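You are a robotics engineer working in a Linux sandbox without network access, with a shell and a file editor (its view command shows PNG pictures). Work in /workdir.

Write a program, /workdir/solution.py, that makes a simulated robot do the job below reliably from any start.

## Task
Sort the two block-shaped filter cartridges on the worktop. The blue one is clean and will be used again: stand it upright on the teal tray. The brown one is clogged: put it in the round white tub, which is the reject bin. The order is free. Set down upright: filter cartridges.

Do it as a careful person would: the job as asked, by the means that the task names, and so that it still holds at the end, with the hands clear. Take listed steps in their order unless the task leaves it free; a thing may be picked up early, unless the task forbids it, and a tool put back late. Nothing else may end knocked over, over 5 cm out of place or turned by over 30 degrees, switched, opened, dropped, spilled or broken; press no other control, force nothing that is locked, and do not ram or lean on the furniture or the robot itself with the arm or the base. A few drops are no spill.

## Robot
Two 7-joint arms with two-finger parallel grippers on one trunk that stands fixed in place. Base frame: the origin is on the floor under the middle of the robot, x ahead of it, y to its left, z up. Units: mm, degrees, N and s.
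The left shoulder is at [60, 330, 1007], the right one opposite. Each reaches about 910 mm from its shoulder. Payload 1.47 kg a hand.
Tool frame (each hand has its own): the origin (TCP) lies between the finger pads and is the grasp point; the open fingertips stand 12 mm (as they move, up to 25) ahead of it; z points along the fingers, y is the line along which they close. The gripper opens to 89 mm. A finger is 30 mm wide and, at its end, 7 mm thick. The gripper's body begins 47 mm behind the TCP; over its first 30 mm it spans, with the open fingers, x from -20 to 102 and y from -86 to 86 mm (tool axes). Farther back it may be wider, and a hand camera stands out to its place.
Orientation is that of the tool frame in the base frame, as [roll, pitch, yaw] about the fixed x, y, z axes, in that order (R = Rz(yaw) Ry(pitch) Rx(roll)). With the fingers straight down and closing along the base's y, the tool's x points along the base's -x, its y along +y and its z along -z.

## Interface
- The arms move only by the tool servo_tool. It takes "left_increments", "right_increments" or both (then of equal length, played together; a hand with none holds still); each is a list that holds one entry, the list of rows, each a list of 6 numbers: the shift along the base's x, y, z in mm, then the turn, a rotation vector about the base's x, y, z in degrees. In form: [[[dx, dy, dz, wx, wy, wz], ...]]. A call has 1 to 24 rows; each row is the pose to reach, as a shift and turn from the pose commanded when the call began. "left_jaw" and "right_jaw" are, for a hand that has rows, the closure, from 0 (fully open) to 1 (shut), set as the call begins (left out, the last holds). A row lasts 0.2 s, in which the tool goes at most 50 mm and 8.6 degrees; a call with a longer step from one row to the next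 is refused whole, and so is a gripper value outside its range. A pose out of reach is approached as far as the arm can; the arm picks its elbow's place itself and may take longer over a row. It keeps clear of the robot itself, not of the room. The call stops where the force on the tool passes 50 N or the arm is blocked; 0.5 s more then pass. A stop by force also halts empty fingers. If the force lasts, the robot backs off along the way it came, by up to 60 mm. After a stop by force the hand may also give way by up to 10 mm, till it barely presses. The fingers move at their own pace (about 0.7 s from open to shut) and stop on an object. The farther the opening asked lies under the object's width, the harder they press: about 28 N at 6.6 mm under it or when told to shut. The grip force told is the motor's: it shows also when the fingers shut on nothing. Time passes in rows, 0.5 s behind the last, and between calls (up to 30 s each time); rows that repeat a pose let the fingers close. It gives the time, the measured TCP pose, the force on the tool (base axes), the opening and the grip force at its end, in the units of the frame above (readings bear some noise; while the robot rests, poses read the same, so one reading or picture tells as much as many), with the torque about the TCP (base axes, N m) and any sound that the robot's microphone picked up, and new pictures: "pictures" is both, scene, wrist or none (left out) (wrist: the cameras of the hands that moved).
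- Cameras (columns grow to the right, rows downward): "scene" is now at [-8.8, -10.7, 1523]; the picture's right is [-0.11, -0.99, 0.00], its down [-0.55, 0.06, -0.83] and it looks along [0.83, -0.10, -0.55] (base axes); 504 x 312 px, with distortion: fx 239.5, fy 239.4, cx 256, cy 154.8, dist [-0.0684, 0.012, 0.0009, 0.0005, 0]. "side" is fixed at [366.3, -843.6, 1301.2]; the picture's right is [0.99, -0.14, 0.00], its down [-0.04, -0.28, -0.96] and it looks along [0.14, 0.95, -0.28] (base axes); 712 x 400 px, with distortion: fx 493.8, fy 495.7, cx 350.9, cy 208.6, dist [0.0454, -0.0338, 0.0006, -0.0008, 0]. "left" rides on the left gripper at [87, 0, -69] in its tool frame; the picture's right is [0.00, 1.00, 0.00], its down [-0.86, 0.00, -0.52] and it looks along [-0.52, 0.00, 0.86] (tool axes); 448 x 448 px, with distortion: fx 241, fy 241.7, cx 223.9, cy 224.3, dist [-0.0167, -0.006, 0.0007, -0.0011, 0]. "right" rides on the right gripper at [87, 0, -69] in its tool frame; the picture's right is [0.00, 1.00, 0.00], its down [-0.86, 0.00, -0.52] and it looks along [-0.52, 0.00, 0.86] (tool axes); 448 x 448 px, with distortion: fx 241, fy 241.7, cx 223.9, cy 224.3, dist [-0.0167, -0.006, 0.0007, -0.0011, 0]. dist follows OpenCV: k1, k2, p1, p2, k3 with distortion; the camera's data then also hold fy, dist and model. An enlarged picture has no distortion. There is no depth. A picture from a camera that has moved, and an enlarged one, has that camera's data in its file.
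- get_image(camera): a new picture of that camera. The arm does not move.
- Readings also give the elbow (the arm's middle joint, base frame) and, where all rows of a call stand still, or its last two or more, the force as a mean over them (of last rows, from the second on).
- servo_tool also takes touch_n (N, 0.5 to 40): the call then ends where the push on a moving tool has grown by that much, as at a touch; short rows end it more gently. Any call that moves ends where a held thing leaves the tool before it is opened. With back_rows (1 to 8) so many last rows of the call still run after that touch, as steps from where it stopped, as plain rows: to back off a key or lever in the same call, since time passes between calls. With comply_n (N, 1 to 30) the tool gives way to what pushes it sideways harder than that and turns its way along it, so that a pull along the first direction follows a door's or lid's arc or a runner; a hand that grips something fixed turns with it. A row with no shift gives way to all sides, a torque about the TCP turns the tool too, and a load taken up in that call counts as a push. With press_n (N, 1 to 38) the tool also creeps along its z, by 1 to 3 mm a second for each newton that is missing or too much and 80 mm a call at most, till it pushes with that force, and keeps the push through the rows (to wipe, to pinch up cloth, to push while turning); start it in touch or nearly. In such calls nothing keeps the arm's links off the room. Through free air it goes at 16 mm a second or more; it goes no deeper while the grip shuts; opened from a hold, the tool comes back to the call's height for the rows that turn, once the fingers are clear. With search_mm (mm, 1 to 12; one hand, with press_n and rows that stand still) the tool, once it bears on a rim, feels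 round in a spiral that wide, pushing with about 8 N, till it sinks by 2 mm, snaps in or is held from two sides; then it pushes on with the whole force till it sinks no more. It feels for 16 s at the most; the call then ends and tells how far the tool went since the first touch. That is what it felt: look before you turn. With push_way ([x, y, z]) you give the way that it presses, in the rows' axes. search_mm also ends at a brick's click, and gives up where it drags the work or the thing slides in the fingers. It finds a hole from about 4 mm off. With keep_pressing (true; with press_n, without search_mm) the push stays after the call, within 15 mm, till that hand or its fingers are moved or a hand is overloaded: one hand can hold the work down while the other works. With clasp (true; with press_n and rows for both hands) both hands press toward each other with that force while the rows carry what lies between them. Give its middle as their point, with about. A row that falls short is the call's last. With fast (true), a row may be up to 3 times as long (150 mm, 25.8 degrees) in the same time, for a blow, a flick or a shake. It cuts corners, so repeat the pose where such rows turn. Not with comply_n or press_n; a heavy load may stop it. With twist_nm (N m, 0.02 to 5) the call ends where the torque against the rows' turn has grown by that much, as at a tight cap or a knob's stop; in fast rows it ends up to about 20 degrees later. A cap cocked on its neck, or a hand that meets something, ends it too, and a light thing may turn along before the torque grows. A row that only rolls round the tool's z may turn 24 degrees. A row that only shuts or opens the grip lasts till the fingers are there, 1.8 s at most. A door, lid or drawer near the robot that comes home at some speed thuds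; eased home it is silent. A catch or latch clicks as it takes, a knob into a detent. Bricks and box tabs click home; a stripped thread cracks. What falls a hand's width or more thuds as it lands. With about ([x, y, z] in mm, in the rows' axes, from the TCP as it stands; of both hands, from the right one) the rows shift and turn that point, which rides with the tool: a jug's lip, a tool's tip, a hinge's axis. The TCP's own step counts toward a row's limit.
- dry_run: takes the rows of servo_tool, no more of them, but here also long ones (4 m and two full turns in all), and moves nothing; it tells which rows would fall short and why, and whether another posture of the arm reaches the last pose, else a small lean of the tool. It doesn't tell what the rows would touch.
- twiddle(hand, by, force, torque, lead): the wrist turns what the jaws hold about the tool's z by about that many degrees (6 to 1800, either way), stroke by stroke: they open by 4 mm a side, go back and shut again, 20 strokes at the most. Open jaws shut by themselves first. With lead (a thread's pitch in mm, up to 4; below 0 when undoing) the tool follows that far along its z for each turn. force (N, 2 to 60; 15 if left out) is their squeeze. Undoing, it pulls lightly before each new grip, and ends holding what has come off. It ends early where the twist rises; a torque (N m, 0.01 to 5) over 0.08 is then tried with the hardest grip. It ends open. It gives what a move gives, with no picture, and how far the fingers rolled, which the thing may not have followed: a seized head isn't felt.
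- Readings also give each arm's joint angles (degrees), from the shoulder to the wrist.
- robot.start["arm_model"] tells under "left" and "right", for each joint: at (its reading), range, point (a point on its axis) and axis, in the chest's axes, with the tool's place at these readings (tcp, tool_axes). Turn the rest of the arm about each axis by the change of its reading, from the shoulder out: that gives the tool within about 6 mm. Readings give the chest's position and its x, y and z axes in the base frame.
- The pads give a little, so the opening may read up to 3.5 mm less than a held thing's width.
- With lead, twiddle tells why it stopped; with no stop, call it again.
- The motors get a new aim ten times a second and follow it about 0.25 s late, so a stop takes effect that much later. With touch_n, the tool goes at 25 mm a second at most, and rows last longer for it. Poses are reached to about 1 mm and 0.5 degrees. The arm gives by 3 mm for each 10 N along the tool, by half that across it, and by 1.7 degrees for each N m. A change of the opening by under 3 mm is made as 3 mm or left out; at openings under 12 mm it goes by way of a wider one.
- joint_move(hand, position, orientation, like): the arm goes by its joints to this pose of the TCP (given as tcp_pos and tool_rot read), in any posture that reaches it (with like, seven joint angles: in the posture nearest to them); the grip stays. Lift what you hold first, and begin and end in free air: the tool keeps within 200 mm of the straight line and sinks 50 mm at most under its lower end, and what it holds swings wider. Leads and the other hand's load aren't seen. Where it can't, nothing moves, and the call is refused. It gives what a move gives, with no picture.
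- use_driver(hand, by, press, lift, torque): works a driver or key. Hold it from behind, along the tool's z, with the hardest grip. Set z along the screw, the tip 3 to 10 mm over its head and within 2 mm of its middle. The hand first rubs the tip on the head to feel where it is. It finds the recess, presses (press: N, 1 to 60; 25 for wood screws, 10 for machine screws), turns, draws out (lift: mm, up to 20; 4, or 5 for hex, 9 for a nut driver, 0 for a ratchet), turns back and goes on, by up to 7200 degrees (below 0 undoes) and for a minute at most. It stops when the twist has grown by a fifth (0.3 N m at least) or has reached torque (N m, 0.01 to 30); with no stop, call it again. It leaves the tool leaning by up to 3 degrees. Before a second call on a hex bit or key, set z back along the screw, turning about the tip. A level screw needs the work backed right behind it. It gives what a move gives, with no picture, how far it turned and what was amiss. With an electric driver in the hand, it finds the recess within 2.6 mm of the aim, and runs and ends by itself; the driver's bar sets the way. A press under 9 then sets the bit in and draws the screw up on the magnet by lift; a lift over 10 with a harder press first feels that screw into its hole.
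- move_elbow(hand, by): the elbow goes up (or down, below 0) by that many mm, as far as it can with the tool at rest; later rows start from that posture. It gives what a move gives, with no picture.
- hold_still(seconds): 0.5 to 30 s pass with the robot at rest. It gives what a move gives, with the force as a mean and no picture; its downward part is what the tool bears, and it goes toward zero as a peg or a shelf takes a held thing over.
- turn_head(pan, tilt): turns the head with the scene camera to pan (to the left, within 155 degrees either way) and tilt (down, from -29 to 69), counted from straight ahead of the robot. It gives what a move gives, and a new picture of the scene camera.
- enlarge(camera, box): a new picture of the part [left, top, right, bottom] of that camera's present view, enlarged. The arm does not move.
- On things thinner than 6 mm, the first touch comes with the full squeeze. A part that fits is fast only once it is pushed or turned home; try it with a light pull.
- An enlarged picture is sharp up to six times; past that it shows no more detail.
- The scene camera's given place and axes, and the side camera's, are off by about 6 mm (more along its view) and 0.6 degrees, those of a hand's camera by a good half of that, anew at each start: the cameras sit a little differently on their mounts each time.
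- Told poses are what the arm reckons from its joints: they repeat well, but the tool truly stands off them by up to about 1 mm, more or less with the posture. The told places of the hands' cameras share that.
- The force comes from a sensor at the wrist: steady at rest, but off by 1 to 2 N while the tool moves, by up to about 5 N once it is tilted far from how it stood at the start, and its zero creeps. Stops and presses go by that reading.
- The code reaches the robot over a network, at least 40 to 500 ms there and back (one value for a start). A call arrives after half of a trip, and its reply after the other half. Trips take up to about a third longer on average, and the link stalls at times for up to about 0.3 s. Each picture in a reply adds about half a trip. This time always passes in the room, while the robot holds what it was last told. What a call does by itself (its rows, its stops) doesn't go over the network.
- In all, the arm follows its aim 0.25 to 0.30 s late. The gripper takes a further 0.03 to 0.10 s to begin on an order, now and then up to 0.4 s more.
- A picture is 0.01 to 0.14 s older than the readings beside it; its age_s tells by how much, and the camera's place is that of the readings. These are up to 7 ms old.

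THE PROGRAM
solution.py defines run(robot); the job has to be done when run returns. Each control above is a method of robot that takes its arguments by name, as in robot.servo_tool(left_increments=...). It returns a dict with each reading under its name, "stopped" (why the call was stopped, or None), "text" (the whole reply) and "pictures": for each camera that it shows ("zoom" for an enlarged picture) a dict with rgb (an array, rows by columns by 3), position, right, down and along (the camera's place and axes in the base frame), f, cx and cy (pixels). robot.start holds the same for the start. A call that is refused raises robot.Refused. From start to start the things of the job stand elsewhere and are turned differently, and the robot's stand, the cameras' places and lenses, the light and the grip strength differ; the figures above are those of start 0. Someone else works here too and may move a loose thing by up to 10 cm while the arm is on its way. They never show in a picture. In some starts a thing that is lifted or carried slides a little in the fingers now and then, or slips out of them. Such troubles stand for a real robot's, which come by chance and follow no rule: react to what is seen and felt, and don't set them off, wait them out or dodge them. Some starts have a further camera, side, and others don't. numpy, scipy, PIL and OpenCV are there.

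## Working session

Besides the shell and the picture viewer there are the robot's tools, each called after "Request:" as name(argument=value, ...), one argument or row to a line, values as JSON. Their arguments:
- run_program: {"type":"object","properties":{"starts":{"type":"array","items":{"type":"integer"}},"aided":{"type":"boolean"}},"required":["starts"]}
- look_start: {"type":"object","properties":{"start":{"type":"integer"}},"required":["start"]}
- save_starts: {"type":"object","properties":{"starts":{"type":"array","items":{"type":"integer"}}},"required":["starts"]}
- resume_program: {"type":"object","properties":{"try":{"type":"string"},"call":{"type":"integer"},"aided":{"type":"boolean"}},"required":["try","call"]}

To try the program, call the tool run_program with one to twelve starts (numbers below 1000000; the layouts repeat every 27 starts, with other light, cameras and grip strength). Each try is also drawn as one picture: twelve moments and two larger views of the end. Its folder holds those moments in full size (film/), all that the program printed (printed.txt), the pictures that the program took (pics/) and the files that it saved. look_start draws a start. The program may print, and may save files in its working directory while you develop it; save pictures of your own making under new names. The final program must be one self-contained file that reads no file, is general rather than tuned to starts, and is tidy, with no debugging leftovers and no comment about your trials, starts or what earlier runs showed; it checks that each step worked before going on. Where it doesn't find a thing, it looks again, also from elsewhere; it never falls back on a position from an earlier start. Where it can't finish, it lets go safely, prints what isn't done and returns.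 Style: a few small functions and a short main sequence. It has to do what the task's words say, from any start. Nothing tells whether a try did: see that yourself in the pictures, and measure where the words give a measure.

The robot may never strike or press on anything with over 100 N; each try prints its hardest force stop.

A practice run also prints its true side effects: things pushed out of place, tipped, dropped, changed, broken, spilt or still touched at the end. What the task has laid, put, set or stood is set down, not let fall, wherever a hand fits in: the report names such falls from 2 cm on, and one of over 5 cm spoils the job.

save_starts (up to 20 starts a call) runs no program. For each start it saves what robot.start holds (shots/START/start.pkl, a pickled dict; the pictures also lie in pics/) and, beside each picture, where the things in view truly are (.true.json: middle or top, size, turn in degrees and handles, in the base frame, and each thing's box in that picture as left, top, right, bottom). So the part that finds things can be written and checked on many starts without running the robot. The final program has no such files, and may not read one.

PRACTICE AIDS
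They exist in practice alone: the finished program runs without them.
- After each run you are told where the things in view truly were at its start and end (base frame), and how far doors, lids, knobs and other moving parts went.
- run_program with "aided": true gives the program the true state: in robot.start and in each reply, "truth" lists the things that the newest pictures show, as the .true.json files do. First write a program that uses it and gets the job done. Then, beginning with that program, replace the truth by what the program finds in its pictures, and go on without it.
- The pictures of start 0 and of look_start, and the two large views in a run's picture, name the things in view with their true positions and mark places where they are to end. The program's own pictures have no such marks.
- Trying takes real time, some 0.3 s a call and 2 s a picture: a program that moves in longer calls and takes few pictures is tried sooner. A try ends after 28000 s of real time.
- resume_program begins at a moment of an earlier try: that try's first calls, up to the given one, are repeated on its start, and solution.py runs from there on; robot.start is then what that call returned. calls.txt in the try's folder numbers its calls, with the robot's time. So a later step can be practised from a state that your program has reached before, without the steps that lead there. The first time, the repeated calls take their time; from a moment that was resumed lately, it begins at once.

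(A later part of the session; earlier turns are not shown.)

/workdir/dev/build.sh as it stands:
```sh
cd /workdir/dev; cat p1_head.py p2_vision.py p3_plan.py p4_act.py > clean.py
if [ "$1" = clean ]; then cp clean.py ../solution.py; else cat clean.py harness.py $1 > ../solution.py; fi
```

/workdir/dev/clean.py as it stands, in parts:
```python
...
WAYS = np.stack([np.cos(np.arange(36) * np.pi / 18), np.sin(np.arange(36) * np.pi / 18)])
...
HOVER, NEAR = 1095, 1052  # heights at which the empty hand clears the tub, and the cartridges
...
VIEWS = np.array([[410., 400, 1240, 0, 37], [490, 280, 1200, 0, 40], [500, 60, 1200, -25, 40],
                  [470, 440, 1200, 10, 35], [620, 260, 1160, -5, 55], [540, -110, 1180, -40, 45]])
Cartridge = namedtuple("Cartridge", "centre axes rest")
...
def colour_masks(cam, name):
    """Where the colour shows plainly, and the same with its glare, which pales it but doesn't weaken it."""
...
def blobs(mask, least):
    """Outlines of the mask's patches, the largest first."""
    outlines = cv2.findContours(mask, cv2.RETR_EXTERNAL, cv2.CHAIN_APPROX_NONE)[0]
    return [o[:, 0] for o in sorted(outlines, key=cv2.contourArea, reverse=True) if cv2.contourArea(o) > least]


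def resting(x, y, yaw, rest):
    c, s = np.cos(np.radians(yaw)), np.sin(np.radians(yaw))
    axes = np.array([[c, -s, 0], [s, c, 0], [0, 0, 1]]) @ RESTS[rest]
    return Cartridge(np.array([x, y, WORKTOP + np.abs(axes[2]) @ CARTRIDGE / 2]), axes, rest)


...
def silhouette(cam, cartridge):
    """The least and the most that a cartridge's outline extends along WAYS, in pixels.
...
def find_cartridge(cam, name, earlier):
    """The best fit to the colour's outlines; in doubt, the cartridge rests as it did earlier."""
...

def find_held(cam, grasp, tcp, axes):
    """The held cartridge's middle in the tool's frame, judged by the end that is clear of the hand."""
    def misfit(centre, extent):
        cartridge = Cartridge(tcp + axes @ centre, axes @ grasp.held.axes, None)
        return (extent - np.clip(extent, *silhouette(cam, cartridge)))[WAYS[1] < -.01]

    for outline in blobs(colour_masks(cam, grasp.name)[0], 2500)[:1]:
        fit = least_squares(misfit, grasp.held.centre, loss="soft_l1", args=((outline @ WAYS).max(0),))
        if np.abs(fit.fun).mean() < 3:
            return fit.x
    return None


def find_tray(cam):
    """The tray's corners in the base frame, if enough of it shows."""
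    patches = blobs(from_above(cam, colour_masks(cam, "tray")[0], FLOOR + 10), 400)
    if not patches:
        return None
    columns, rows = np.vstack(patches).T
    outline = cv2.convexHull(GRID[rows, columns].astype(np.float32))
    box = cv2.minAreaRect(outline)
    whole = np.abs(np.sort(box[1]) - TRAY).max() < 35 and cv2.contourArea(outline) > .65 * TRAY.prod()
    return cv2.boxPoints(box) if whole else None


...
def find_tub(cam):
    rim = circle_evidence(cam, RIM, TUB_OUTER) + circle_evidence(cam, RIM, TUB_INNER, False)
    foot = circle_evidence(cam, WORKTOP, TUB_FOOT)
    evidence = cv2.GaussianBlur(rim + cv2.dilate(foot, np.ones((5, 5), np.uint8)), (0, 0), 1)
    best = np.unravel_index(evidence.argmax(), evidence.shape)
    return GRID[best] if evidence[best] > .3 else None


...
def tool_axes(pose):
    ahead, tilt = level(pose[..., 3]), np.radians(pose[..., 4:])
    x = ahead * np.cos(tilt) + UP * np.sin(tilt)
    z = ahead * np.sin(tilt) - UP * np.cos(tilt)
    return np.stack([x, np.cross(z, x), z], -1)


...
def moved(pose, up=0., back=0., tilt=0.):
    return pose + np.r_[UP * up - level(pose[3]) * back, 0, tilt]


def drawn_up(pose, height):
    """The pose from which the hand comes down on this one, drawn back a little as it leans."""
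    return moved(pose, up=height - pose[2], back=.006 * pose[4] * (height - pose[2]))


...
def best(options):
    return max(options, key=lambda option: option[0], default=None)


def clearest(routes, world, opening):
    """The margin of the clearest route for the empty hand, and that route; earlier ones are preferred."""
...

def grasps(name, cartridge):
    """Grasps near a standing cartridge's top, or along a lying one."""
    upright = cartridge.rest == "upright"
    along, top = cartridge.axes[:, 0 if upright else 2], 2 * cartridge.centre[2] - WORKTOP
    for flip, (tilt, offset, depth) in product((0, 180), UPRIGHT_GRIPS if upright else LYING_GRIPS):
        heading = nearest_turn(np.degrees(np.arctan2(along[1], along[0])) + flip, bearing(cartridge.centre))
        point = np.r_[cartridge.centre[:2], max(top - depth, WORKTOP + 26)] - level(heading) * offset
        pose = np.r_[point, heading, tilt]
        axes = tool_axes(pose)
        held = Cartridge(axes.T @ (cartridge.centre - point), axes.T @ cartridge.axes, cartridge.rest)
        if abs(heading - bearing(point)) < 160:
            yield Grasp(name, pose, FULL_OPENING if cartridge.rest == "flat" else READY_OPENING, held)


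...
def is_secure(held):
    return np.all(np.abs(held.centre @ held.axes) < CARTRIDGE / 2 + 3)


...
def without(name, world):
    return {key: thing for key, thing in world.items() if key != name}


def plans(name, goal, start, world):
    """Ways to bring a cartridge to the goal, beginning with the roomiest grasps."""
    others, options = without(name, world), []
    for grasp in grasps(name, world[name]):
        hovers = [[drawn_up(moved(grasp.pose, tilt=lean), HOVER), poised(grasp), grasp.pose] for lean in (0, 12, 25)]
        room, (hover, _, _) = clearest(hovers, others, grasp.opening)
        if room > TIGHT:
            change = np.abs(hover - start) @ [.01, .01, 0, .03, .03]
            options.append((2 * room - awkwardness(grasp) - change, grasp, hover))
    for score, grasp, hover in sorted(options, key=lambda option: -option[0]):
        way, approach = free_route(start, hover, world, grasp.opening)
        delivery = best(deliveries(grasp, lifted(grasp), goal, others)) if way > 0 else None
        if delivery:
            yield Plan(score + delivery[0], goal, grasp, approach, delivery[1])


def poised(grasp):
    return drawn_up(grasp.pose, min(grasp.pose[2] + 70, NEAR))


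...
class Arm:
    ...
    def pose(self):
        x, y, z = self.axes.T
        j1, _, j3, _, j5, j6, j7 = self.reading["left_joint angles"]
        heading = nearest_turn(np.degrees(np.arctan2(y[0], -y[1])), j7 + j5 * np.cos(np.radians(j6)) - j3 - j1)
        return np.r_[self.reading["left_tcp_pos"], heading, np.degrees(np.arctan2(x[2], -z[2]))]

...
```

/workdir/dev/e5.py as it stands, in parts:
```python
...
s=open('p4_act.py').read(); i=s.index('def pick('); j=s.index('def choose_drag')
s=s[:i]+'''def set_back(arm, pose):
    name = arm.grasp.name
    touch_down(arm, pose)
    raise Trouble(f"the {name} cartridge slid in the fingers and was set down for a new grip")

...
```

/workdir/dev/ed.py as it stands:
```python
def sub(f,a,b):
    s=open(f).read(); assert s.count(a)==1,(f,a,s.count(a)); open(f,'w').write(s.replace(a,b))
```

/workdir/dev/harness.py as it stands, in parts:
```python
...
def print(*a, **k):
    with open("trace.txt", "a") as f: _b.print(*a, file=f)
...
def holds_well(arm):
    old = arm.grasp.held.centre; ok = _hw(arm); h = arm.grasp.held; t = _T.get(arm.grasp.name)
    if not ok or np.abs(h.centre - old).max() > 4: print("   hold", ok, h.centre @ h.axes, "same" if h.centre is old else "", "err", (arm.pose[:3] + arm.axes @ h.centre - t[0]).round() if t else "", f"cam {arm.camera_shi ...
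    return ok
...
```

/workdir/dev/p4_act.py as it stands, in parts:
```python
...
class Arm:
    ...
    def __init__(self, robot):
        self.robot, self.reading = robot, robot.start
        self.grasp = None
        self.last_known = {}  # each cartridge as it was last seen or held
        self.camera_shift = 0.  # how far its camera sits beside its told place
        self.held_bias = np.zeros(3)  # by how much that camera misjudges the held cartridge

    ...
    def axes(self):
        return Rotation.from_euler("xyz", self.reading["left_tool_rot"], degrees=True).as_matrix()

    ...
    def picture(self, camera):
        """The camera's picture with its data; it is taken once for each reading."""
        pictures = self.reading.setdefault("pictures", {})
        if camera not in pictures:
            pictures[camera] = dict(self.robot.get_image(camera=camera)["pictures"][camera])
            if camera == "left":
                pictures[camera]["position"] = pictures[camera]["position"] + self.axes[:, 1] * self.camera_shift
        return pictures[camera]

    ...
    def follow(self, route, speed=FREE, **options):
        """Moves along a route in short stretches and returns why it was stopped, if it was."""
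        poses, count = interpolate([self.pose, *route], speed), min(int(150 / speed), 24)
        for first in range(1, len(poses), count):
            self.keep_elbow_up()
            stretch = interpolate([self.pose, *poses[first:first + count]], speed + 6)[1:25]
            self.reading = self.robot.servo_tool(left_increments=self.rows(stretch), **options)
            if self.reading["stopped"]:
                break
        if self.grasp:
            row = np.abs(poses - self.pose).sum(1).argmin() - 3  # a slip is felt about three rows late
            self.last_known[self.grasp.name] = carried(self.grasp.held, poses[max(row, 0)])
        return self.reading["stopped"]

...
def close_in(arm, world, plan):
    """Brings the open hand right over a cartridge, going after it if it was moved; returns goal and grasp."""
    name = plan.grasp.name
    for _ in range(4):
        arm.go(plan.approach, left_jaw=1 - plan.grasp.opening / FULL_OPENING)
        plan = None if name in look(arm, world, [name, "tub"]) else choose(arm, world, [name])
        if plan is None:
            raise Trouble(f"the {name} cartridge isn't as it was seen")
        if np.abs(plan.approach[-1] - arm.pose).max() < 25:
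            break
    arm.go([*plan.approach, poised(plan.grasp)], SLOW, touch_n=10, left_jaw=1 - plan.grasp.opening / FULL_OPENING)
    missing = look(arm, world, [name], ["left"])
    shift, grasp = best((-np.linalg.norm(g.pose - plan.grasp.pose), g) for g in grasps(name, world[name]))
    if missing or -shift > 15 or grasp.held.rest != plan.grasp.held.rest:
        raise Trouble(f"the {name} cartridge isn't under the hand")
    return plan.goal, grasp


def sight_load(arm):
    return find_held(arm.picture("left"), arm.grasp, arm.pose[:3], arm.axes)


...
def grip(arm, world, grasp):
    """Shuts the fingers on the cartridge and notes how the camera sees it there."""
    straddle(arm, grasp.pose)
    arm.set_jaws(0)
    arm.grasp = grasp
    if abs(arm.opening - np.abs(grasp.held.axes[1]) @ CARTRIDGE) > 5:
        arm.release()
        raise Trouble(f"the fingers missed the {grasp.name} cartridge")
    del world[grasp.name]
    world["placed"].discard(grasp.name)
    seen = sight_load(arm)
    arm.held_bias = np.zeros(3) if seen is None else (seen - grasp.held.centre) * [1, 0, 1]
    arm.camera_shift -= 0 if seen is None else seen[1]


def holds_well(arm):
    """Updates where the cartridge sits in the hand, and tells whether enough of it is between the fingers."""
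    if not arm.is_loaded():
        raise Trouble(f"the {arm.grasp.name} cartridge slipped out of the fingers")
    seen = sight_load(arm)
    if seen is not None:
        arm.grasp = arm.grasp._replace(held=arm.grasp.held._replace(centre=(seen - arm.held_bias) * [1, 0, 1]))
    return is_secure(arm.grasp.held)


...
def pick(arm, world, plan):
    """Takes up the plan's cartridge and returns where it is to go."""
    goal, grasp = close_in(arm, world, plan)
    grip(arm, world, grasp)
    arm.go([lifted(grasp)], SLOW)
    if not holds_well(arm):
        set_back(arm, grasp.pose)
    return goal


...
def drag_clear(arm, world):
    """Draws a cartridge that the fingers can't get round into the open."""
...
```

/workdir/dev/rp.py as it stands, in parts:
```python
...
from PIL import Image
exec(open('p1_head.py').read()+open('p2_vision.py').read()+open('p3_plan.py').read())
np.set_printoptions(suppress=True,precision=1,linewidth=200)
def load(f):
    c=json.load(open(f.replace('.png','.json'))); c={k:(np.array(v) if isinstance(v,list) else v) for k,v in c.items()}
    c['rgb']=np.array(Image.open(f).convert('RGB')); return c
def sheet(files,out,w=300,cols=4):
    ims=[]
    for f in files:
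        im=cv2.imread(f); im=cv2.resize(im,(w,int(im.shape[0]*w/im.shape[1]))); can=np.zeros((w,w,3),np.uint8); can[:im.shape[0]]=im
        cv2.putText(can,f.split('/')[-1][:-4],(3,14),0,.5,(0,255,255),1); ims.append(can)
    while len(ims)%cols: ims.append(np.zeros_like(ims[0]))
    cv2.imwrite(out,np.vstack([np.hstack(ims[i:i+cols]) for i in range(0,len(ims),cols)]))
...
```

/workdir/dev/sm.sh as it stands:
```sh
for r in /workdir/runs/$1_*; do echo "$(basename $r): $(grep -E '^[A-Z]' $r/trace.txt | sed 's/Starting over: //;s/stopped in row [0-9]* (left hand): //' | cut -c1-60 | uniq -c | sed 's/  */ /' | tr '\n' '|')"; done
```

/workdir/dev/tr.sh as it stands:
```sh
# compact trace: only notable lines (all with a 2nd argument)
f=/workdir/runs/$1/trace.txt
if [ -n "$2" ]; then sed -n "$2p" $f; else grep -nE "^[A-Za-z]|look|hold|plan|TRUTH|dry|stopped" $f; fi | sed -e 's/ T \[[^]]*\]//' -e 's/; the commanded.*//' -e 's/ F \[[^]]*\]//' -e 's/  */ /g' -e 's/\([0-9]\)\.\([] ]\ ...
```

```bash
cd /workdir/dev; export OMP_NUM_THREADS=1; mkdir -p old/v16; cp p?_*.py clean.py old/v16/; python rp.py 025_start137 blue 150 330 | sed 's/ | A[0-9]* in. [0-9]\.[1-9][0-9]*[^|]*//g;s/ | A[0-9]* in. inf//g;s/  */ /g' | cut -c1-110 | grep "A[0-9]" | tail -32
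```

```text
151_ [ 627. 362. 1286.] | A958 in1 0.206 up [628.3 277.8]
154_ [ 674. 365. 1287.] | A155 in1 0.765 up [604.8 306.2]
176_ [ 439. 399. 1347.] | A2476 in1 0.003 up [624.5 307.6] | A2476 in1 0.003 up [624.5 307.6]
190_ [ 630. 276. 1205.] | A4166 in1 0.003 up [620.1 308.7] | A4166 in1 0.003 up [620.1 308.7]
200_ [ 438. 401. 1348.] | A2472 in1 0.004 up [624.7 308.1] | A2472 in1 0.004 up [624.7 308.1]
205_ [ 641. 308. 1199.] | A4528 in1 0.004 up [623.7 308.2] | A4530 in1 0.004 up [623.7 308.2]
213_ [ 437. 401. 1349.] | A2960 in1 0.008 fl [606.5 299.2] | A2960 in1 0.008 fl [606.5 299.2]
218_ [ 555. 288. 1205.] | A6936 in1 0.005 fl [604.4 300.4] | A6936 in1 0.005 fl [604.4 300.4]
221_ [ 577. 295. 1117.] | A15894 in1 0.004 fl [605.6 300.7] | A15896 in1 0.004 fl [605.5 300.6]
232_ [ 437. 401. 1348.] | A2970 in1 0.009 fl [502.4 313.3] | A2970 in1 0.009 fl [502.4 313.3]
237_ [ 484. 308. 1199.] | A7625 in1 0.005 fl [502.8 313.8] | A7625 in1 0.005 fl [502.8 313.8]
241_ [ 500. 312. 1109.] | A18113 in1 0.004 fl [502.7 314. ] | A18114 in1 0.004 fl [502.7 314. ]
244_ [ 512. 316. 1040.] | A52706 in1 0.005 fl [503.4 314.6]| A52889 in1 0.004 fl [503.4 314.5]
246_ [ 506. 313. 1075.] | A52440 in1 0.053 fl [495.3 313.2]| A52672 in1 0.048 fl [495.3 313.2]
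248_ [ 505. 314. 1140.] | A25436 in1 0.085 up [467.2 299.3] | A25563 in1 0.084 up [467. 299.4]
251_ [ 532. 289. 1132.] | A23441 in1 0.071 up [465.6 289.4]| A23674 in1 0.071 up [465.1 289.1]
253_ [ 554. 262. 1124.] | A23694 in1 0.049 up [467.5 279.1]| A23884 in1 0.049 up [467. 279.2]
255_ [ 572. 226. 1110.] | A23525 in1 0.028 up [469.2 271. ] | A25110 in1 0.071 up [445.2 271.7]
258_ [ 581. 190. 1097.] | A22822 in1 0.023 up [475.4 264.5] | A22988 in1 0.024 up [474.9 264.4]
260_ [ 583. 153. 1081.] | A22911 in1 0.033 up [470.4 277.9] | A22966 in1 0.033 up [469.8 278.2]
262_ [ 578. 120. 1065.] | A22820 in1 0.051 up [469.2 310.2] | A22906 in1 0.051 up [469.2 310.9]
264_ [ 568. 93. 1049.] | A22722 in1 0.077 up [475.3 382.2] | A22812 in1 0.077 up [475.1 382.8]
267_ [ 555. 73. 1030.] | A22822 in1 0.111 up [505.2 607.4]
278_ [ 502. -28. 1055.] | A12608 in0 0.045 fl [562.2 152.7] | A12608 in0 0.045 fl [562.2 152.7]
289_ [ 438. 399. 1348.] | A3565 in1 0.023 fl [554.7 115.4] | A3618 in1 0.029 fl [555.1 114.9]
300_ [ 516. -37. 1112.] | A10272 in1 0.030 fl [549.9 126.3] | A10304 in1 0.029 fl [550.3 127.1]
304_ [ 516. -8. 1023.] | A19522 in1 0.020 fl [549.5 125.2] | A19577 in1 0.020 fl [549.7 124.8]
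314_ [ 438. 400. 1348.] | A3536 in1 0.021 fl [555.5 114.5] | A3588 in1 0.027 fl [555.9 114. ]
325_ [ 518. -38. 1112.] | A10280 in1 0.030 fl [550.3 127. ] | A10312 in1 0.029 fl [550.5 126.6]
329_ [ 516. -9. 1022.] | A19134 in1 0.020 fl [549.4 125.9] | A19193 in1 0.020 fl [549.5 125.5]
```

```bash
cd /workdir/dev; export OMP_NUM_THREADS=1; cat > /tmp/s.py <<'E'
exec(open('rp.py').read().split("if __name__")[0])
R='../runs/025_start137/pics/'
A=sorted(glob.glob(R+'*_left.png')+glob.glob(R+'*_scene.png')); N=lambda f:int(f.split('/')[-1][:3])
print([f.split('/')[-1][:5] for f in A if 176<=N(f)<=305])
fs=[f for f in A if 'left' in f and N(f) in (190,205,213,221,246,248,267,269,270,271,272,278,289,304) or N(f) in (191,206)][:12]
sheet(fs,'/tmp/a.png',w=250)
for f in fs:
    c=load(f); print(N(f),c['position'].round(),(c['along']*100).round(),(c['right']*100).round())
E
python /tmp/s.py; awk '$1>=155 && $1<=182' ../runs/025_start137/calls.txt | sed 's/ s / /;s/servo_tool/sv/;s/get_image/img/' | tr '\n' ';'
```

```text
['176_l', '177_s', '190_l', '200_l', '201_s', '205_l', '213_l', '214_s', '218_l', '221_l', '232_l', '233_s', '237_l', '238_s', '241_l', '244_l', '246_l', '248_l', '251_l', '253_l', '255_l', '258_l', '260_l', '262_l', '264_l', '267_l', '269_l', '271_l', '273_l', '278_l', '289_l', '290_s', '300_l', '304_l']
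190 [ 630.  276. 1205.] [ -5.  24. -97.] [98. 20.  0.]
205 [ 641.  308. 1199.] [  -2.    0. -100.] [  -4. -100.   -0.]
213 [ 437.  401. 1349.] [ 10.   1. -99.] [   0. -100.   -1.]
221 [ 577.  295. 1117.] [ 23.   5. -97.] [ 22. -97.  -0.]
246 [ 506.  313. 1075.] [  -2.   -0. -100.] [ 23. -97.  -0.]
248 [ 505.  314. 1140.] [  -2.   -0. -100.] [ 24. -97.  -0.]
267 [ 555.   73. 1030.] [-10.  95. -28.] [-100.  -10.    0.]
269 [ 541.   59. 1013.] [ 11.  98. -14.] [-99.  11.   0.]
271 [530.  54. 997.] [32. 95.  2.] [-95.  32.   0.]
278 [ 502.  -28. 1055.] [32. 95.  2.] [-95.  32.   0.]
289 [ 438.  399. 1348.] [ 10.   1. -99.] [   0. -100.   -1.]
304 [ 516.   -8. 1023.] [ 21.  85. -48.] [-97.  24.  -0.]
155 212.6 img;156 213.1 dry_run;157 214.2 move_elbow;158 215.6 sv;159 216.9 sv;160 218.1 move_elbow;161 219.5 sv;162 220.5 move_elbow;163 222.7 sv;164 224.1 sv;165 225.4 sv;166 226.6 sv;167 226.9 img;168 230.7 sv;169 232.2 sv;170 233.8 sv;171 235.9 sv;172 237.3 sv;173 238.9 sv;174 240.0 move_elbow;175 241.0 sv;176 241.1 img;177 242.5 img;178 244.2 move_elbow;179 245.5 sv;180 247.7 sv;181 247.8 img;182 252.2 sv;
```

View /tmp/a.png

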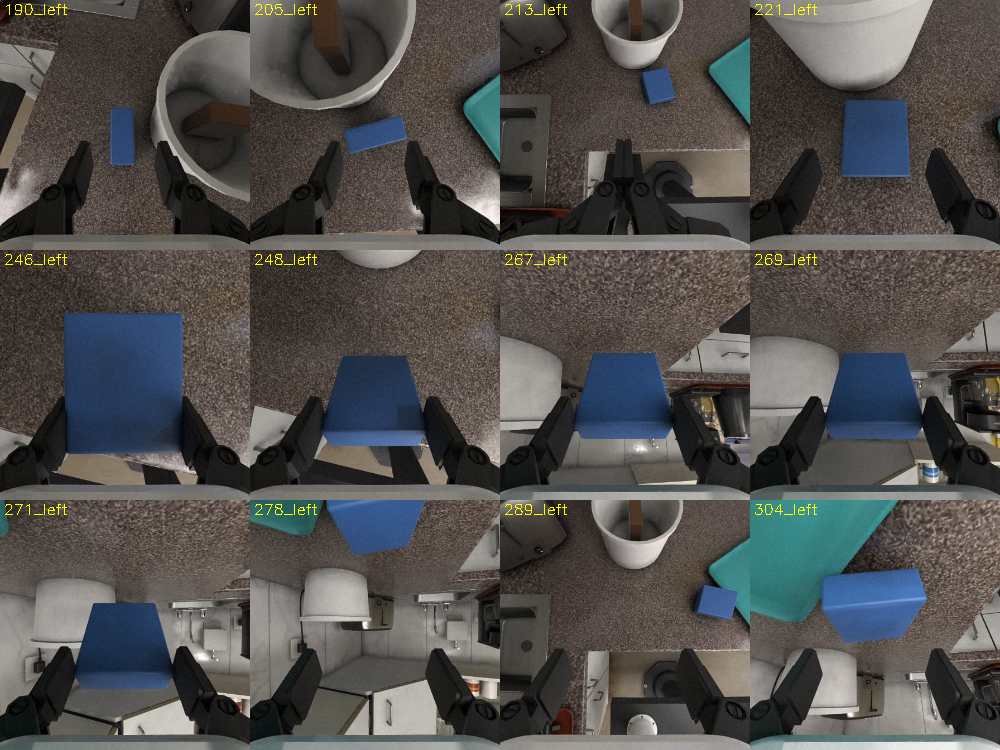

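```bash
cd /workdir/dev; export OMP_NUM_THREADS=1; cat > /tmp/t.py <<'E'
exec(open('rp.py').read().split("if __name__")[0]); exec(open('clean.py').read())
R='../runs/025_start137/pics/'
for f in '176_left 177_scene 190_left 200_left 205_left'.split(): print(f,find_tub(load(R+f+'.png')),end='; ')
tray=find_tray(load(R+'177_scene.png'))
def rooms(w):
    out=[]
    for g in grasps('blue',w['blue']):
        hov=[[drawn_up(moved(g.pose,tilt=l),HOVER),poised(g),g.pose] for l in (0,12,25)]
        out.append((round(float(clearest(hov,without('blue',w),g.opening)[0]),1),int(g.pose[3]),int(g.pose[4]),int(g.pose[2])))
    return sorted(out)[::-1][:4]
print()
for name,b,t in (('true',resting(622,307,-78,'upright'),[770,371]),('176',find_cartridge(load(R+'176_left.png'),'blue',None),find_tub(load(R+'176_left.png'))),('200',find_cartridge(load(R+'200_left.png'),'blue',None),find_tub(load(R+'200_left.png')))):
    w={'blue':b,'tub':np.array(t,float),'tray':tray,'brown':resting(787,372,3,'upright'),'placed':set()}
    for o in (56,46):
        READY_OPENING=o; P=list(islice(plans('blue','tray',VIEWS[0],w),10)); print(name,o,rooms(w),[(round(p.score),int(p.grasp.pose[3]),int(p.grasp.pose[4])) for p in P][:4])
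E
python /tmp/t.py; cat ../runs/01[456]*/trace.txt ../runs/021*/trace.txt | grep -c "hold "; grep -c "hold.*same" ../runs/01[4567]*/trace.txt ../runs/021*/trace.txt | grep -v ":0"
```

```text
176_left [772. 372.]; 177_scene [770. 366.]; 190_left [766. 374.]; 200_left [772. 372.]; 205_left [770. 372.]; 
true 56 [(3.6, 102, 45, 987), (-0.8, 102, 55, 992), (-1.3, 102, 50, 995), (-1.8, 102, 55, 984)] [(13, 102, 45)]
true 46 [(4.7, 102, 45, 987), (-0.2, 102, 50, 995), (-0.5, 102, 38, 987), (-0.8, 102, 55, 992)] [(14, 102, 45)]
176 56 [(3.6, 101, 45, 987), (-1.2, 101, 50, 995), (-1.9, 101, 55, 992), (-2.1, 101, 38, 987)] [(13, 101, 45)]
176 46 [(3.6, 101, 45, 987), (-0.2, 101, 50, 995), (-0.5, 101, 38, 987), (-1.9, 101, 55, 992)] [(12, 101, 45)]
200 56 [(3.3, 101, 45, 987), (-1.6, 101, 55, 992), (-1.6, 101, 50, 995), (-2.4, 101, 38, 987)] [(12, 101, 45)]
200 46 [(3.9, 101, 45, 987), (-0.6, 101, 50, 995), (-0.9, 101, 38, 987), (-1.6, 101, 55, 992)] [(13, 101, 45)]
567
../runs/014_start39/trace.txt:1
../runs/014_start48/trace.txt:4
```

```bash
cd /workdir/dev; export OMP_NUM_THREADS=1; cat > /tmp/t.py <<'E'
exec(open('rp.py').read().split("if __name__")[0]); exec(open('clean.py').read().replace("        if np.abs(fit.fun).mean() < 3:","        print(f'misfit {np.abs(fit.fun).mean():.1f}',end=' ')\n        if np.abs(fit.fun).mean() < 3:"))
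R='../runs/025_start137/pics/'
def tool(c):
    y=c['right']; z=-.52*c['down']+.86*c['along']; z/=np.linalg.norm(z); x=np.cross(y,z); A=np.stack([x,y,z],1); return c['position']-A@[87,0,-69],A
b=find_cartridge(load(R+'241_left.png'),'blue',None); tcp,A=tool(load(R+'244_left.png'))
g=min(grasps('blue',b),key=lambda g:np.linalg.norm(g.pose[:3]-tcp)+50*np.abs(tool_axes(g.pose)-A).sum()); print(g.pose,g.held.centre)
for i in (244,246,248,251,260,271):
    c=load(R+f'{i}_left.png'); s=find_held(c,g,*tool(c)); print(i,s,None if s is None else (s@g.held.axes,is_secure(g.held._replace(centre=s))))
E
python /tmp/t.py; sh tr.sh 014_start48 | grep -B2 -A1 same | cut -c1-120 | head -20
```

```text
[471.6 306.5 936.   13.5  30. ] [23.2  0.  23.8]
misfit 0.2 244 [25.1 -1.2 22.5] (array([ 1.2, -6.9, 33. ]), np.True_)
misfit 0.2 246 [25.  -1.2 22.2] (array([ 1.2, -6.7, 32.7]), np.True_)
misfit 3.9 248 None None
misfit 2.1 251 [-38.7  -0.9  83.9] (array([  0.9, -92. ,   8.4]), np.False_)
misfit 1.8 260 [-31.5  -0.8  86.3] (array([  0.8, -90.5,  15.9]), np.False_)
misfit 1.7 271 [-32.2  -0.6  87. ] (array([  0.6, -91.4,  15.6]), np.False_)
109: TRUTH tray ([649.0, -247.0, 922.0], -96.0, 0)
110: TRUTH brown ([622.0, 22.0, 971.0], -135.0, 84)
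111: hold True [-0 -9 22] same err [ -5 4 -10] cam -1.6
113: TRUTH brown ([622.0, 23.0, 1029.0], -135.0, 84)
114: hold True [-0 -9 22] same err [ -5 5 -10] cam -1.6
116: TRUTH brown ([590.0, 27.0, 1019.0], -139.0, 104)
--
120: TRUTH brown ([506.0, 52.0, 1001.0], -151.0, 151)
122: TRUTH brown ([468.0, 71.0, 998.0], -159.0, 174)
123: hold True [-0 -9 22] same err [-2 10 7] cam -1.6
125: hold True [-0 -9 22] same err [-3 10 7] cam -1.6
127: TRUTH brown ([468.0, 70.0, 998.0], -159.0, 175)
```

```bash
cd /workdir/dev; export OMP_NUM_THREADS=1; cat > /tmp/e.py <<'E'
from ed import sub
s=open('p2_vision.py').read(); a=s.index('def find_held('); b=s.index('def find_tray(')
s=s[:a]+'''def find_held(cam, held, name, tcp, axes):
    """The held cartridge in the tool's frame, judged by the end that is clear of the hand.

    It is taken to have swivelled between the pads only where sliding alone fits clearly worse.
    """
    def posed(x, y, z, swivel=0):
        turn = Rotation.from_euler("y", swivel, degrees=True).as_matrix()
        return held._replace(centre=turn @ [x, y, z], axes=turn @ held.axes)

    def misfit(q, extent):
        centre, turned, _ = posed(*q)
        cartridge = Cartridge(tcp + axes @ centre, axes @ turned, None)
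        return (extent - np.clip(extent, *silhouette(cam, cartridge)))[WAYS[1] < -.01]

    def fitted(outline, *swivel):
        fit = least_squares(misfit, [*held.centre, *swivel], loss="soft_l1", args=((outline @ WAYS).max(0),))
        return -np.abs(fit.fun).mean(), posed(*fit.x)

    for outline in blobs(colour_masks(cam, name)[0], 2500)[:1]:
        match, slid = fitted(outline)
        better, swivelled = best(fitted(outline, swivel) for swivel in (-30, 30)) if match < -1.2 else (match, slid)
        if better > max(match / 3, -1):
            return swivelled
        if match > -3:
            return slid
    return None


'''+s[b:]
open('p2_vision.py','w').write(s)
sub('p4_act.py','''    return find_held(arm.picture("left"), arm.grasp, arm.pose[:3], arm.axes)''','''    return find_held(arm.picture("left"), arm.grasp.held, arm.grasp.name, arm.pose[:3], arm.axes)''')
sub('p4_act.py','''    seen = sight_load(arm)
    arm.held_bias = np.zeros(3) if seen is None else (seen - grasp.held.centre) * [1, 0, 1]
    arm.camera_shift -= 0 if seen is None else seen[1]
''','''    arm.failed_grasps = 0
    seen = sight_load(arm)
    error = seen.centre - grasp.held.centre if seen and np.allclose(seen.axes, grasp.held.axes) else np.zeros(3)
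    arm.held_bias = error * [1, 0, 1]
    arm.camera_shift -= error[1]
''')
sub('p4_act.py','''    if seen is not None:
        arm.grasp = arm.grasp._replace(held=arm.grasp.held._replace(centre=(seen - arm.held_bias) * [1, 0, 1]))
''','''    if seen:
        arm.grasp = arm.grasp._replace(held=seen._replace(centre=(seen.centre - arm.held_bias) * [1, 0, 1]))
''')
sub('p4_act.py','''        self.grasp = None
        self.last_known''','''        self.grasp, self.failed_grasps = None, 0
        self.last_known''')
sub('p4_act.py','''    goal, grasp = close_in(arm, world, plan)
''','''    arm.failed_grasps += 1  # till the fingers hold it
    goal, grasp = close_in(arm, world, plan)
''')
sub('p4_act.py','''    if plan is None:
        drag_clear(arm, world)
''','''    if plan is None or arm.failed_grasps > 1 and plan.grasp.held.rest != "upright":
        arm.failed_grasps = 0
        drag_clear(arm, world)
''')
sub('p4_act.py','for g in grasps(name, world[name]))','for g in grasps(name, world))')
sub('p3_plan.py','for grasp in grasps(name, world[name]):','for grasp in grasps(name, world):')
sub('p3_plan.py','''def grasps(name, cartridge):
    """Grasps near a standing cartridge's top, or along a lying one."""
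    upright = cartridge.rest == "upright"
''','''def grasps(name, world):
    """Grasps near a standing cartridge's top, or along a lying one; beside the tub they keep off it a little."""
    cartridge = world[name]
    upright, from_tub = cartridge.rest == "upright", cartridge.centre[:2] - world["tub"]
    beside = from_tub @ cartridge.axes[:2, 1]
    off_centre = 6 * np.sign(beside) * cartridge.axes[:, 1] * (abs(beside) > 100 and np.linalg.norm(from_tub) < 185)
''')
sub('p3_plan.py','pose = np.r_[point, heading, tilt]\n        axes','pose = np.r_[point + off_centre, heading, tilt]\n        axes')
sub('harness.py','''    old = arm.grasp.held.centre; ok''','''    oa = arm.grasp.held.axes; old = arm.grasp.held.centre; ok''')
sub('harness.py','''    if not ok or np.abs''','''    if not np.allclose(oa, h.axes): print("Swivel", round(Rotation.from_matrix(h.axes @ oa.T).as_rotvec(degrees=True)[1]), "tilt believed", round(np.degrees(np.arccos((arm.axes @ h.axes)[2, 2]))), "true", t and t[2])
    if not ok or np.abs''')
E
PYTHONPATH=. python /tmp/e.py; sh build.sh; cat > /tmp/t.py <<'E'
exec(open('rp.py').read().split("if __name__")[0]); exec(open('clean.py').read())
def tool(c):
    y=c['right']; z=-.52*c['down']+.86*c['along']; z/=np.linalg.norm(z); x=np.cross(y,z); A=np.stack([x,y,z],1); return c['position']-A@[87,0,-69],A
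def seq(R,name,look,ids):
    R=f'../runs/{R}/pics/'; b=find_cartridge(load(R+f'{look}_left.png'),name,None); tcp,A=tool(load(R+f'{ids[0]}_left.png'))
    g=min(grasps(name,{name:b,'tub':np.zeros(2)}),key=lambda g:np.linalg.norm(g.pose[:3]-tcp)+50*np.abs(tool_axes(g.pose)-A).sum()); h=g.held
    for i in ids:
        c=load(R+f'{i}_left.png'); s=find_held(c,h,name,*tool(c)); h=s or h
        print(i,s and ((s.centre@s.axes).round(),round(Rotation.from_matrix(s.axes@g.held.axes.T).as_rotvec(degrees=True)[1]),bool(is_secure(s))),end='; ')
    print()
seq('025_start137','blue',241,(244,246,248,251,260,271))
seq('024_start135','brown',123,(127,129,133,136,138,142,145,149,151))
w={'blue':resting(622,307,-78,'upright'),'tub':np.array([766.,374]),'tray':find_tray(load('../runs/025_start137/pics/177_scene.png')),'brown':resting(787,372,3,'upright'),'placed':set()}
print([(round(p.score),int(p.grasp.pose[3]),int(p.grasp.pose[4])) for p in islice(plans('blue','tray',VIEWS[0],w),10)])
E
python /tmp/t.py
```

```text
244 (array([ 1., -7., 33.]), 0, True); 246 (array([ 1., -7., 33.]), 0, True); 248 (array([-3., -5., 53.]), -55, True); 251 (array([  1., -16.,  54.]), -55, False); 260 (array([ 1., -9., 73.]), -55, False); 271 (array([  1., -10.,  76.]), -55, False); 
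127 (array([  6.,  -2., -29.]), 0, True); 129 (array([  6.,  -2., -29.]), 0, True); 133 (array([  6.,  -2., -29.]), 0, True); 136 (array([  6.,  -2., -36.]), 0, True); 138 (array([  6.,  -2., -37.]), 0, True); 142 (array([  5.,  -2., -35.]), 0, True); 145 (array([  6.,  -2., -31.]), 0, True); 149 (array([  4.,  -2., -40.]), 0, True); 151 (array([  4.,  -2., -40.]), 0, True); 
[(25, 102, 45), (11, 102, 50)]
```

Request:
run_program(
  starts=[137,145,218,226,232,233,135,142],
  aided=true,
)

```text
start 137: the program ran to its end; ended at 229 s after 176 calls; force stops 0; side effects: none; picture: runs/026_start137/film.png
truly, at the start (base frame, mm): filter cartridge middle [622.0, 307.0, 960.0], turned -78.0 degrees; meal tray middle [585.0, -102.0, 920.0], turned -145.0 degrees; clogged filter cartridge middle [471.0, 220.0, 960.0], turned 53.0 degrees; plastic tub middle [770.0, 371.0, 980.0], turned 0.0 degrees
truly, at the end (base frame, mm): filter cartridge middle [605.0, -114.0, 965.0], turned 141.0 degrees; meal tray middle [585.0, -102.0, 920.0], turned -145.0 degrees; clogged filter cartridge middle [788.0, 372.0, 964.0], turned 3.0 degrees; plastic tub middle [770.0, 371.0, 980.0], turned 0.0 degrees; coffee maker lid middle [142.0, 718.0, 1152.0], turned to -0.0 degrees (shut 0.0, open 88.0); coffee maker power switch middle [177.0, 604.0, 926.0], turned to -0.0 degrees (shut 0.0, open 50.0)
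truly, parts that move: coffee maker lid turns from 0 (shut) to 88 (open) degrees: -0 at the start, -0 to -0 on the way, -0 at the end; coffee maker power switch turns from 0 (shut) to 50 (open) degrees: -0 at the start, -0 to -0 on the way, -0 at the end; crockery cupboard cutlery drawer slides from 0 (shut) to 440 (open) mm: 0 at the start, 0 to 0 on the way, 0 at the end; toaster browning dial turns from 0 (shut) to 250 (open) degrees: 100 at the start, 100 to 100 on the way, 100 at the end; toaster lever slides from 0 (shut) to 76 (open) mm: -0 at the start, -0 to -0 on the way, -0 at the end

start 145: the program ran to its end; ended at 776 s after 516 calls; force stops 0; side effects: none; picture: runs/026_start145/film.png
truly, at the start (base frame, mm): filter cartridge middle [474.0, 365.0, 960.0], turned 89.0 degrees; meal tray middle [580.0, -107.0, 920.0], turned 56.0 degrees; clogged filter cartridge middle [346.0, 450.0, 960.0], turned 137.0 degrees; plastic tub middle [635.0, 361.0, 980.0], turned 91.0 degrees
truly, at the end (base frame, mm): filter cartridge middle [583.0, -105.0, 965.0], turned -40.0 degrees; meal tray middle [580.0, -107.0, 920.0], turned 56.0 degrees; clogged filter cartridge middle [652.0, 363.0, 964.0], turned -177.0 degrees; plastic tub middle [635.0, 361.0, 980.0], turned 91.0 degrees
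truly, parts that move: toaster browning dial turns from 0 (shut) to 250 (open) degrees: 100 at the start, 100 to 100 on the way, 100 at the end; toaster cancel button slides from 0 (shut) to 2 (open) mm: -0 at the start, -0 to -0 on the way, -0 at the end; coffee maker power switch turns from 0 (shut) to 50 (open) degrees: -0 at the start, -0 to -0 on the way, -0 at the end; crockery cupboard cutlery drawer slides from 0 (shut) to 440 (open) mm: 0 at the start, 0 to 0 on the way, 0 at the end; coffee maker lid turns from 0 (shut) to 88 (open) degrees: -0 at the start, -0 to -0 on the way, -0 at the end; toaster lever slides from 0 (shut) to 76 (open) mm: -0 at the start, -0 to -0 on the way, -0 at the end

start 218: the program ran to its end; ended at 167 s after 129 calls; force stops 0; side effects: none; picture: runs/026_start218/film.png
truly, at the start (base frame, mm): filter cartridge middle [622.0, 307.0, 960.0], turned -78.0 degrees; meal tray middle [585.0, -102.0, 920.0], turned -145.0 degrees; clogged filter cartridge middle [471.0, 220.0, 960.0], turned 53.0 degrees; plastic tub middle [770.0, 371.0, 980.0], turned 0.0 degrees
truly, at the end (base frame, mm): filter cartridge middle [594.0, -108.0, 965.0], turned 141.0 degrees; meal tray middle [585.0, -102.0, 920.0], turned -145.0 degrees; clogged filter cartridge middle [788.0, 374.0, 964.0], turned 3.0 degrees; plastic tub middle [770.0, 371.0, 980.0], turned 0.0 degrees; two-handled beaker middle [701.0, 616.0, 1416.0], turned -45.0 degrees; coffee maker lid middle [142.0, 718.0, 1152.0], turned to -0.0 degrees (shut 0.0, open 88.0); coffee maker power switch middle [177.0, 604.0, 926.0], turned to -0.0 degrees (shut 0.0, open 50.0)
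truly, parts that move: coffee maker lid turns from 0 (shut) to 88 (open) degrees: -0 at the start, -0 to -0 on the way, -0 at the end; coffee maker power switch turns from 0 (shut) to 50 (open) degrees: -0 at the start, -0 to -0 on the way, -0 at the end; crockery cupboard cutlery drawer slides from 0 (shut) to 440 (open) mm: 0 at the start, 0 to 0 on the way, 0 at the end; toaster browning dial turns from 0 (shut) to 250 (open) degrees: 100 at the start, 100 to 100 on the way, 100 at the end; toaster lever slides from 0 (shut) to 76 (open) mm: -0 at the start, -0 to -0 on the way, -0 at the end

start 226: the program ran to its end; ended at 206 s after 125 calls; force stops 0; side effects: none; picture: runs/026_start226/film.png
truly, at the start (base frame, mm): filter cartridge middle [474.0, 365.0, 960.0], turned 89.0 degrees; meal tray middle [580.0, -107.0, 920.0], turned 56.0 degrees; clogged filter cartridge middle [346.0, 450.0, 960.0], turned 137.0 degrees; plastic tub middle [635.0, 361.0, 980.0], turned 91.0 degrees
truly, at the end (base frame, mm): filter cartridge middle [579.0, -87.0, 965.0], turned -39.0 degrees; meal tray middle [580.0, -107.0, 920.0], turned 56.0 degrees; clogged filter cartridge middle [649.0, 361.0, 964.0], turned 3.0 degrees; plastic tub middle [635.0, 361.0, 980.0], turned 91.0 degrees
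truly, parts that move: toaster browning dial turns from 0 (shut) to 250 (open) degrees: 100 at the start, 100 to 100 on the way, 100 at the end; toaster cancel button slides from 0 (shut) to 2 (open) mm: -0 at the start, -0 to -0 on the way, -0 at the end; toaster lever slides from 0 (shut) to 76 (open) mm: -0 at the start, -0 to -0 on the way, -0 at the end; crockery cupboard cutlery drawer slides from 0 (shut) to 440 (open) mm: 0 at the start, 0 to 0 on the way, 0 at the end

start 232: the program ran to its end; ended at 200 s after 125 calls; force stops 0; side effects: none; picture: runs/026_start232/film.png
truly, at the start (base frame, mm): filter cartridge middle [459.0, 183.0, 960.0], turned 112.0 degrees; meal tray middle [672.0, -151.0, 920.0], turned 171.0 degrees; clogged filter cartridge middle [648.0, 209.0, 960.0], turned -119.0 degrees; plastic tub middle [828.0, 217.0, 980.0], turned 100.0 degrees
truly, at the end (base frame, mm): filter cartridge middle [645.0, -121.0, 965.0], turned 143.0 degrees; meal tray middle [672.0, -151.0, 920.0], turned 171.0 degrees; clogged filter cartridge middle [852.0, 215.0, 964.0], turned 172.0 degrees; plastic tub middle [828.0, 217.0, 980.0], turned 100.0 degrees; two-handled beaker middle [651.0, 566.0, 1416.0], turned -45.0 degrees; two-handled beaker middle [705.0, 621.0, 1416.0], turned -45.0 degrees; coffee maker lid middle [92.0, 668.0, 1152.0], turned to -0.0 degrees (shut 0.0, open 88.0); mug middle [290.0, 808.0, 1399.0], turned 68.0 degrees; coffee maker power switch middle [127.0, 554.0, 926.0], turned to -0.0 degrees (shut 0.0, open 50.0); toaster browning dial middle [666.0, 628.0, 948.0], turned to 100.0 degrees (shut 0.0, open 250.0)
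truly, parts that move: coffee maker lid turns from 0 (shut) to 88 (open) degrees: -0 at the start, -0 to -0 on the way, -0 at the end; crockery cupboard cutlery drawer slides from 0 (shut) to 440 (open) mm: 0 at the start, 0 to 0 on the way, 0 at the end; coffee maker power switch turns from 0 (shut) to 50 (open) degrees: -0 at the start, -0 to -0 on the way, -0 at the end; toaster browning dial turns from 0 (shut) to 250 (open) degrees: 100 at the start, 100 to 100 on the way, 100 at the end

start 233: the program ran to its end; ended at 309 s after 165 calls; force stops 0; side effects: none; picture: runs/026_start233/film.png
truly, at the start (base frame, mm): filter cartridge middle [467.0, 321.0, 960.0], turned 119.0 degrees; meal tray middle [726.0, -66.0, 920.0], turned 19.0 degrees; clogged filter cartridge middle [547.0, 258.0, 960.0], turned -76.0 degrees; plastic tub middle [707.0, 397.0, 980.0], turned -88.0 degrees
truly, at the end (base frame, mm): filter cartridge middle [657.0, -44.0, 965.0], turned 148.0 degrees; meal tray middle [726.0, -66.0, 920.0], turned 19.0 degrees; clogged filter cartridge middle [731.0, 401.0, 964.0], turned -174.0 degrees; plastic tub middle [707.0, 397.0, 980.0], turned -88.0 degrees; coffee maker lid middle [142.0, 718.0, 1152.0], turned to -0.0 degrees (shut 0.0, open 88.0); coffee maker power switch middle [177.0, 604.0, 926.0], turned to -0.0 degrees (shut 0.0, open 50.0)
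truly, parts that move: coffee maker lid turns from 0 (shut) to 88 (open) degrees: -0 at the start, -0 to -0 on the way, -0 at the end; coffee maker power switch turns from 0 (shut) to 50 (open) degrees: -0 at the start, -0 to -0 on the way, -0 at the end; crockery cupboard cutlery drawer slides from 0 (shut) to 440 (open) mm: 0 at the start, 0 to 0 on the way, 0 at the end; toaster browning dial turns from 0 (shut) to 250 (open) degrees: 100 at the start, 100 to 100 on the way, 100 at the end; toaster cancel button slides from 0 (shut) to 2 (open) mm: -0 at the start, -0 to -0 on the way, -0 at the end

start 135: the program ran to its end; ended at 276 s after 156 calls; force stops 0; side effects: none; picture: runs/026_start135/film.png
truly, at the start (base frame, mm): filter cartridge middle [598.0, 275.0, 960.0], turned 25.0 degrees; meal tray middle [621.0, -93.0, 920.0], turned 95.0 degrees; clogged filter cartridge middle [497.0, 250.0, 960.0], turned 121.0 degrees; plastic tub middle [778.0, 335.0, 980.0], turned 88.0 degrees
truly, at the end (base frame, mm): filter cartridge middle [623.0, -92.0, 965.0], turned -37.0 degrees; meal tray middle [621.0, -93.0, 920.0], turned 95.0 degrees; clogged filter cartridge middle [802.0, 336.0, 964.0], turned -180.0 degrees; plastic tub middle [778.0, 335.0, 980.0], turned 88.0 degrees; two-handled beaker middle [701.0, 566.0, 1416.0], turned -45.0 degrees; coffee maker lid middle [142.0, 668.0, 1152.0], turned to -0.0 degrees (shut 0.0, open 88.0); coffee maker power switch middle [177.0, 554.0, 926.0], turned to -0.0 degrees (shut 0.0, open 50.0); coffee carafe middle [162.0, 634.0, 1003.0], turned 0.0 degrees; two-handled beaker middle [755.0, 621.0, 1416.0], turned -45.0 degrees
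truly, parts that move: coffee maker lid turns from 0 (shut) to 88 (open) degrees: -0 at the start, -0 to -0 on the way, -0 at the end; coffee maker power switch turns from 0 (shut) to 50 (open) degrees: -0 at the start, -0 to -0 on the way, -0 at the end; toaster browning dial turns from 0 (shut) to 250 (open) degrees: 100 at the start, 100 to 100 on the way, 100 at the end; crockery cupboard cutlery drawer slides from 0 (shut) to 440 (open) mm: 0 at the start, 0 to 0 on the way, 0 at the end; toaster lever slides from 0 (shut) to 76 (open) mm: -0 at the start, -0 to -0 on the way, -0 at the end; toaster cancel button slides from 0 (shut) to 2 (open) mm: -0 at the start, -0 to -0 on the way, -0 at the end

start 142: the program ran to its end; ended at 180 s after 113 calls; force stops 0; side effects: none; picture: runs/026_start142/film.png
truly, at the start (base frame, mm): filter cartridge middle [429.0, 420.0, 960.0], turned -88.0 degrees; meal tray middle [627.0, -203.0, 920.0], turned 178.0 degrees; clogged filter cartridge middle [413.0, 251.0, 960.0], turned 3.0 degrees; plastic tub middle [709.0, 187.0, 980.0], turned 141.0 degrees
truly, at the end (base frame, mm): filter cartridge middle [628.0, -203.0, 965.0], turned -43.0 degrees; meal tray middle [627.0, -203.0, 920.0], turned 178.0 degrees; clogged filter cartridge middle [715.0, 184.0, 964.0], turned -12.0 degrees; plastic tub middle [709.0, 187.0, 980.0], turned 141.0 degrees; two-handled beaker middle [651.0, 566.0, 1416.0], turned -45.0 degrees; coffee maker lid middle [92.0, 668.0, 1152.0], turned to -0.0 degrees (shut 0.0, open 88.0); mug middle [290.0, 808.0, 1399.0], turned 68.0 degrees
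truly, parts that move: coffee maker lid turns from 0 (shut) to 88 (open) degrees: -0 at the start, -0 to -0 on the way, -0 at the end; coffee maker power switch turns from 0 (shut) to 50 (open) degrees: -0 at the start, -0 to -0 on the way, -0 at the end; toaster browning dial turns from 0 (shut) to 250 (open) degrees: 100 at the start, 100 to 100 on the way, 100 at the end; toaster cancel button slides from 0 (shut) to 2 (open) mm: -0 at the start, -0 to -0 on the way, -0 at the end; toaster lever slides from 0 (shut) to 76 (open) mm: -0 at the start, -0 to -0 on the way, -0 at the end; hand sink cold tap turns from 0 (shut) to 120 (open) degrees: 0 at the start, 0 to 0 on the way, 0 at the end; crockery cupboard cutlery drawer slides from 0 (shut) to 440 (open) mm: 0 at the start, 0 to 0 on the way, 0 at the end
```

```bash
cd /workdir/dev; sh sm.sh 026 2>&1 | cut -c1-220 | head -120
```

```text
026_start135:  2 the brown cartridge slid in the fingers and was set down for|
026_start137:  2 the brown cartridge slid in the fingers and was set down for|
026_start142: 
026_start145:  1 the brown cartridge slipped out of the fingers.| 1 the blue cartridge slipped out of the fingers.| 1 the held thing left the tool; the commanded pose is now the | 1 the brown cartridge isn't under the ha
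026_start218: 
026_start226: 
026_start232:  1 the held thing left the tool; the commanded pose is now the |
026_start233:  2 the brown cartridge slid in the fingers and was set down for|
```

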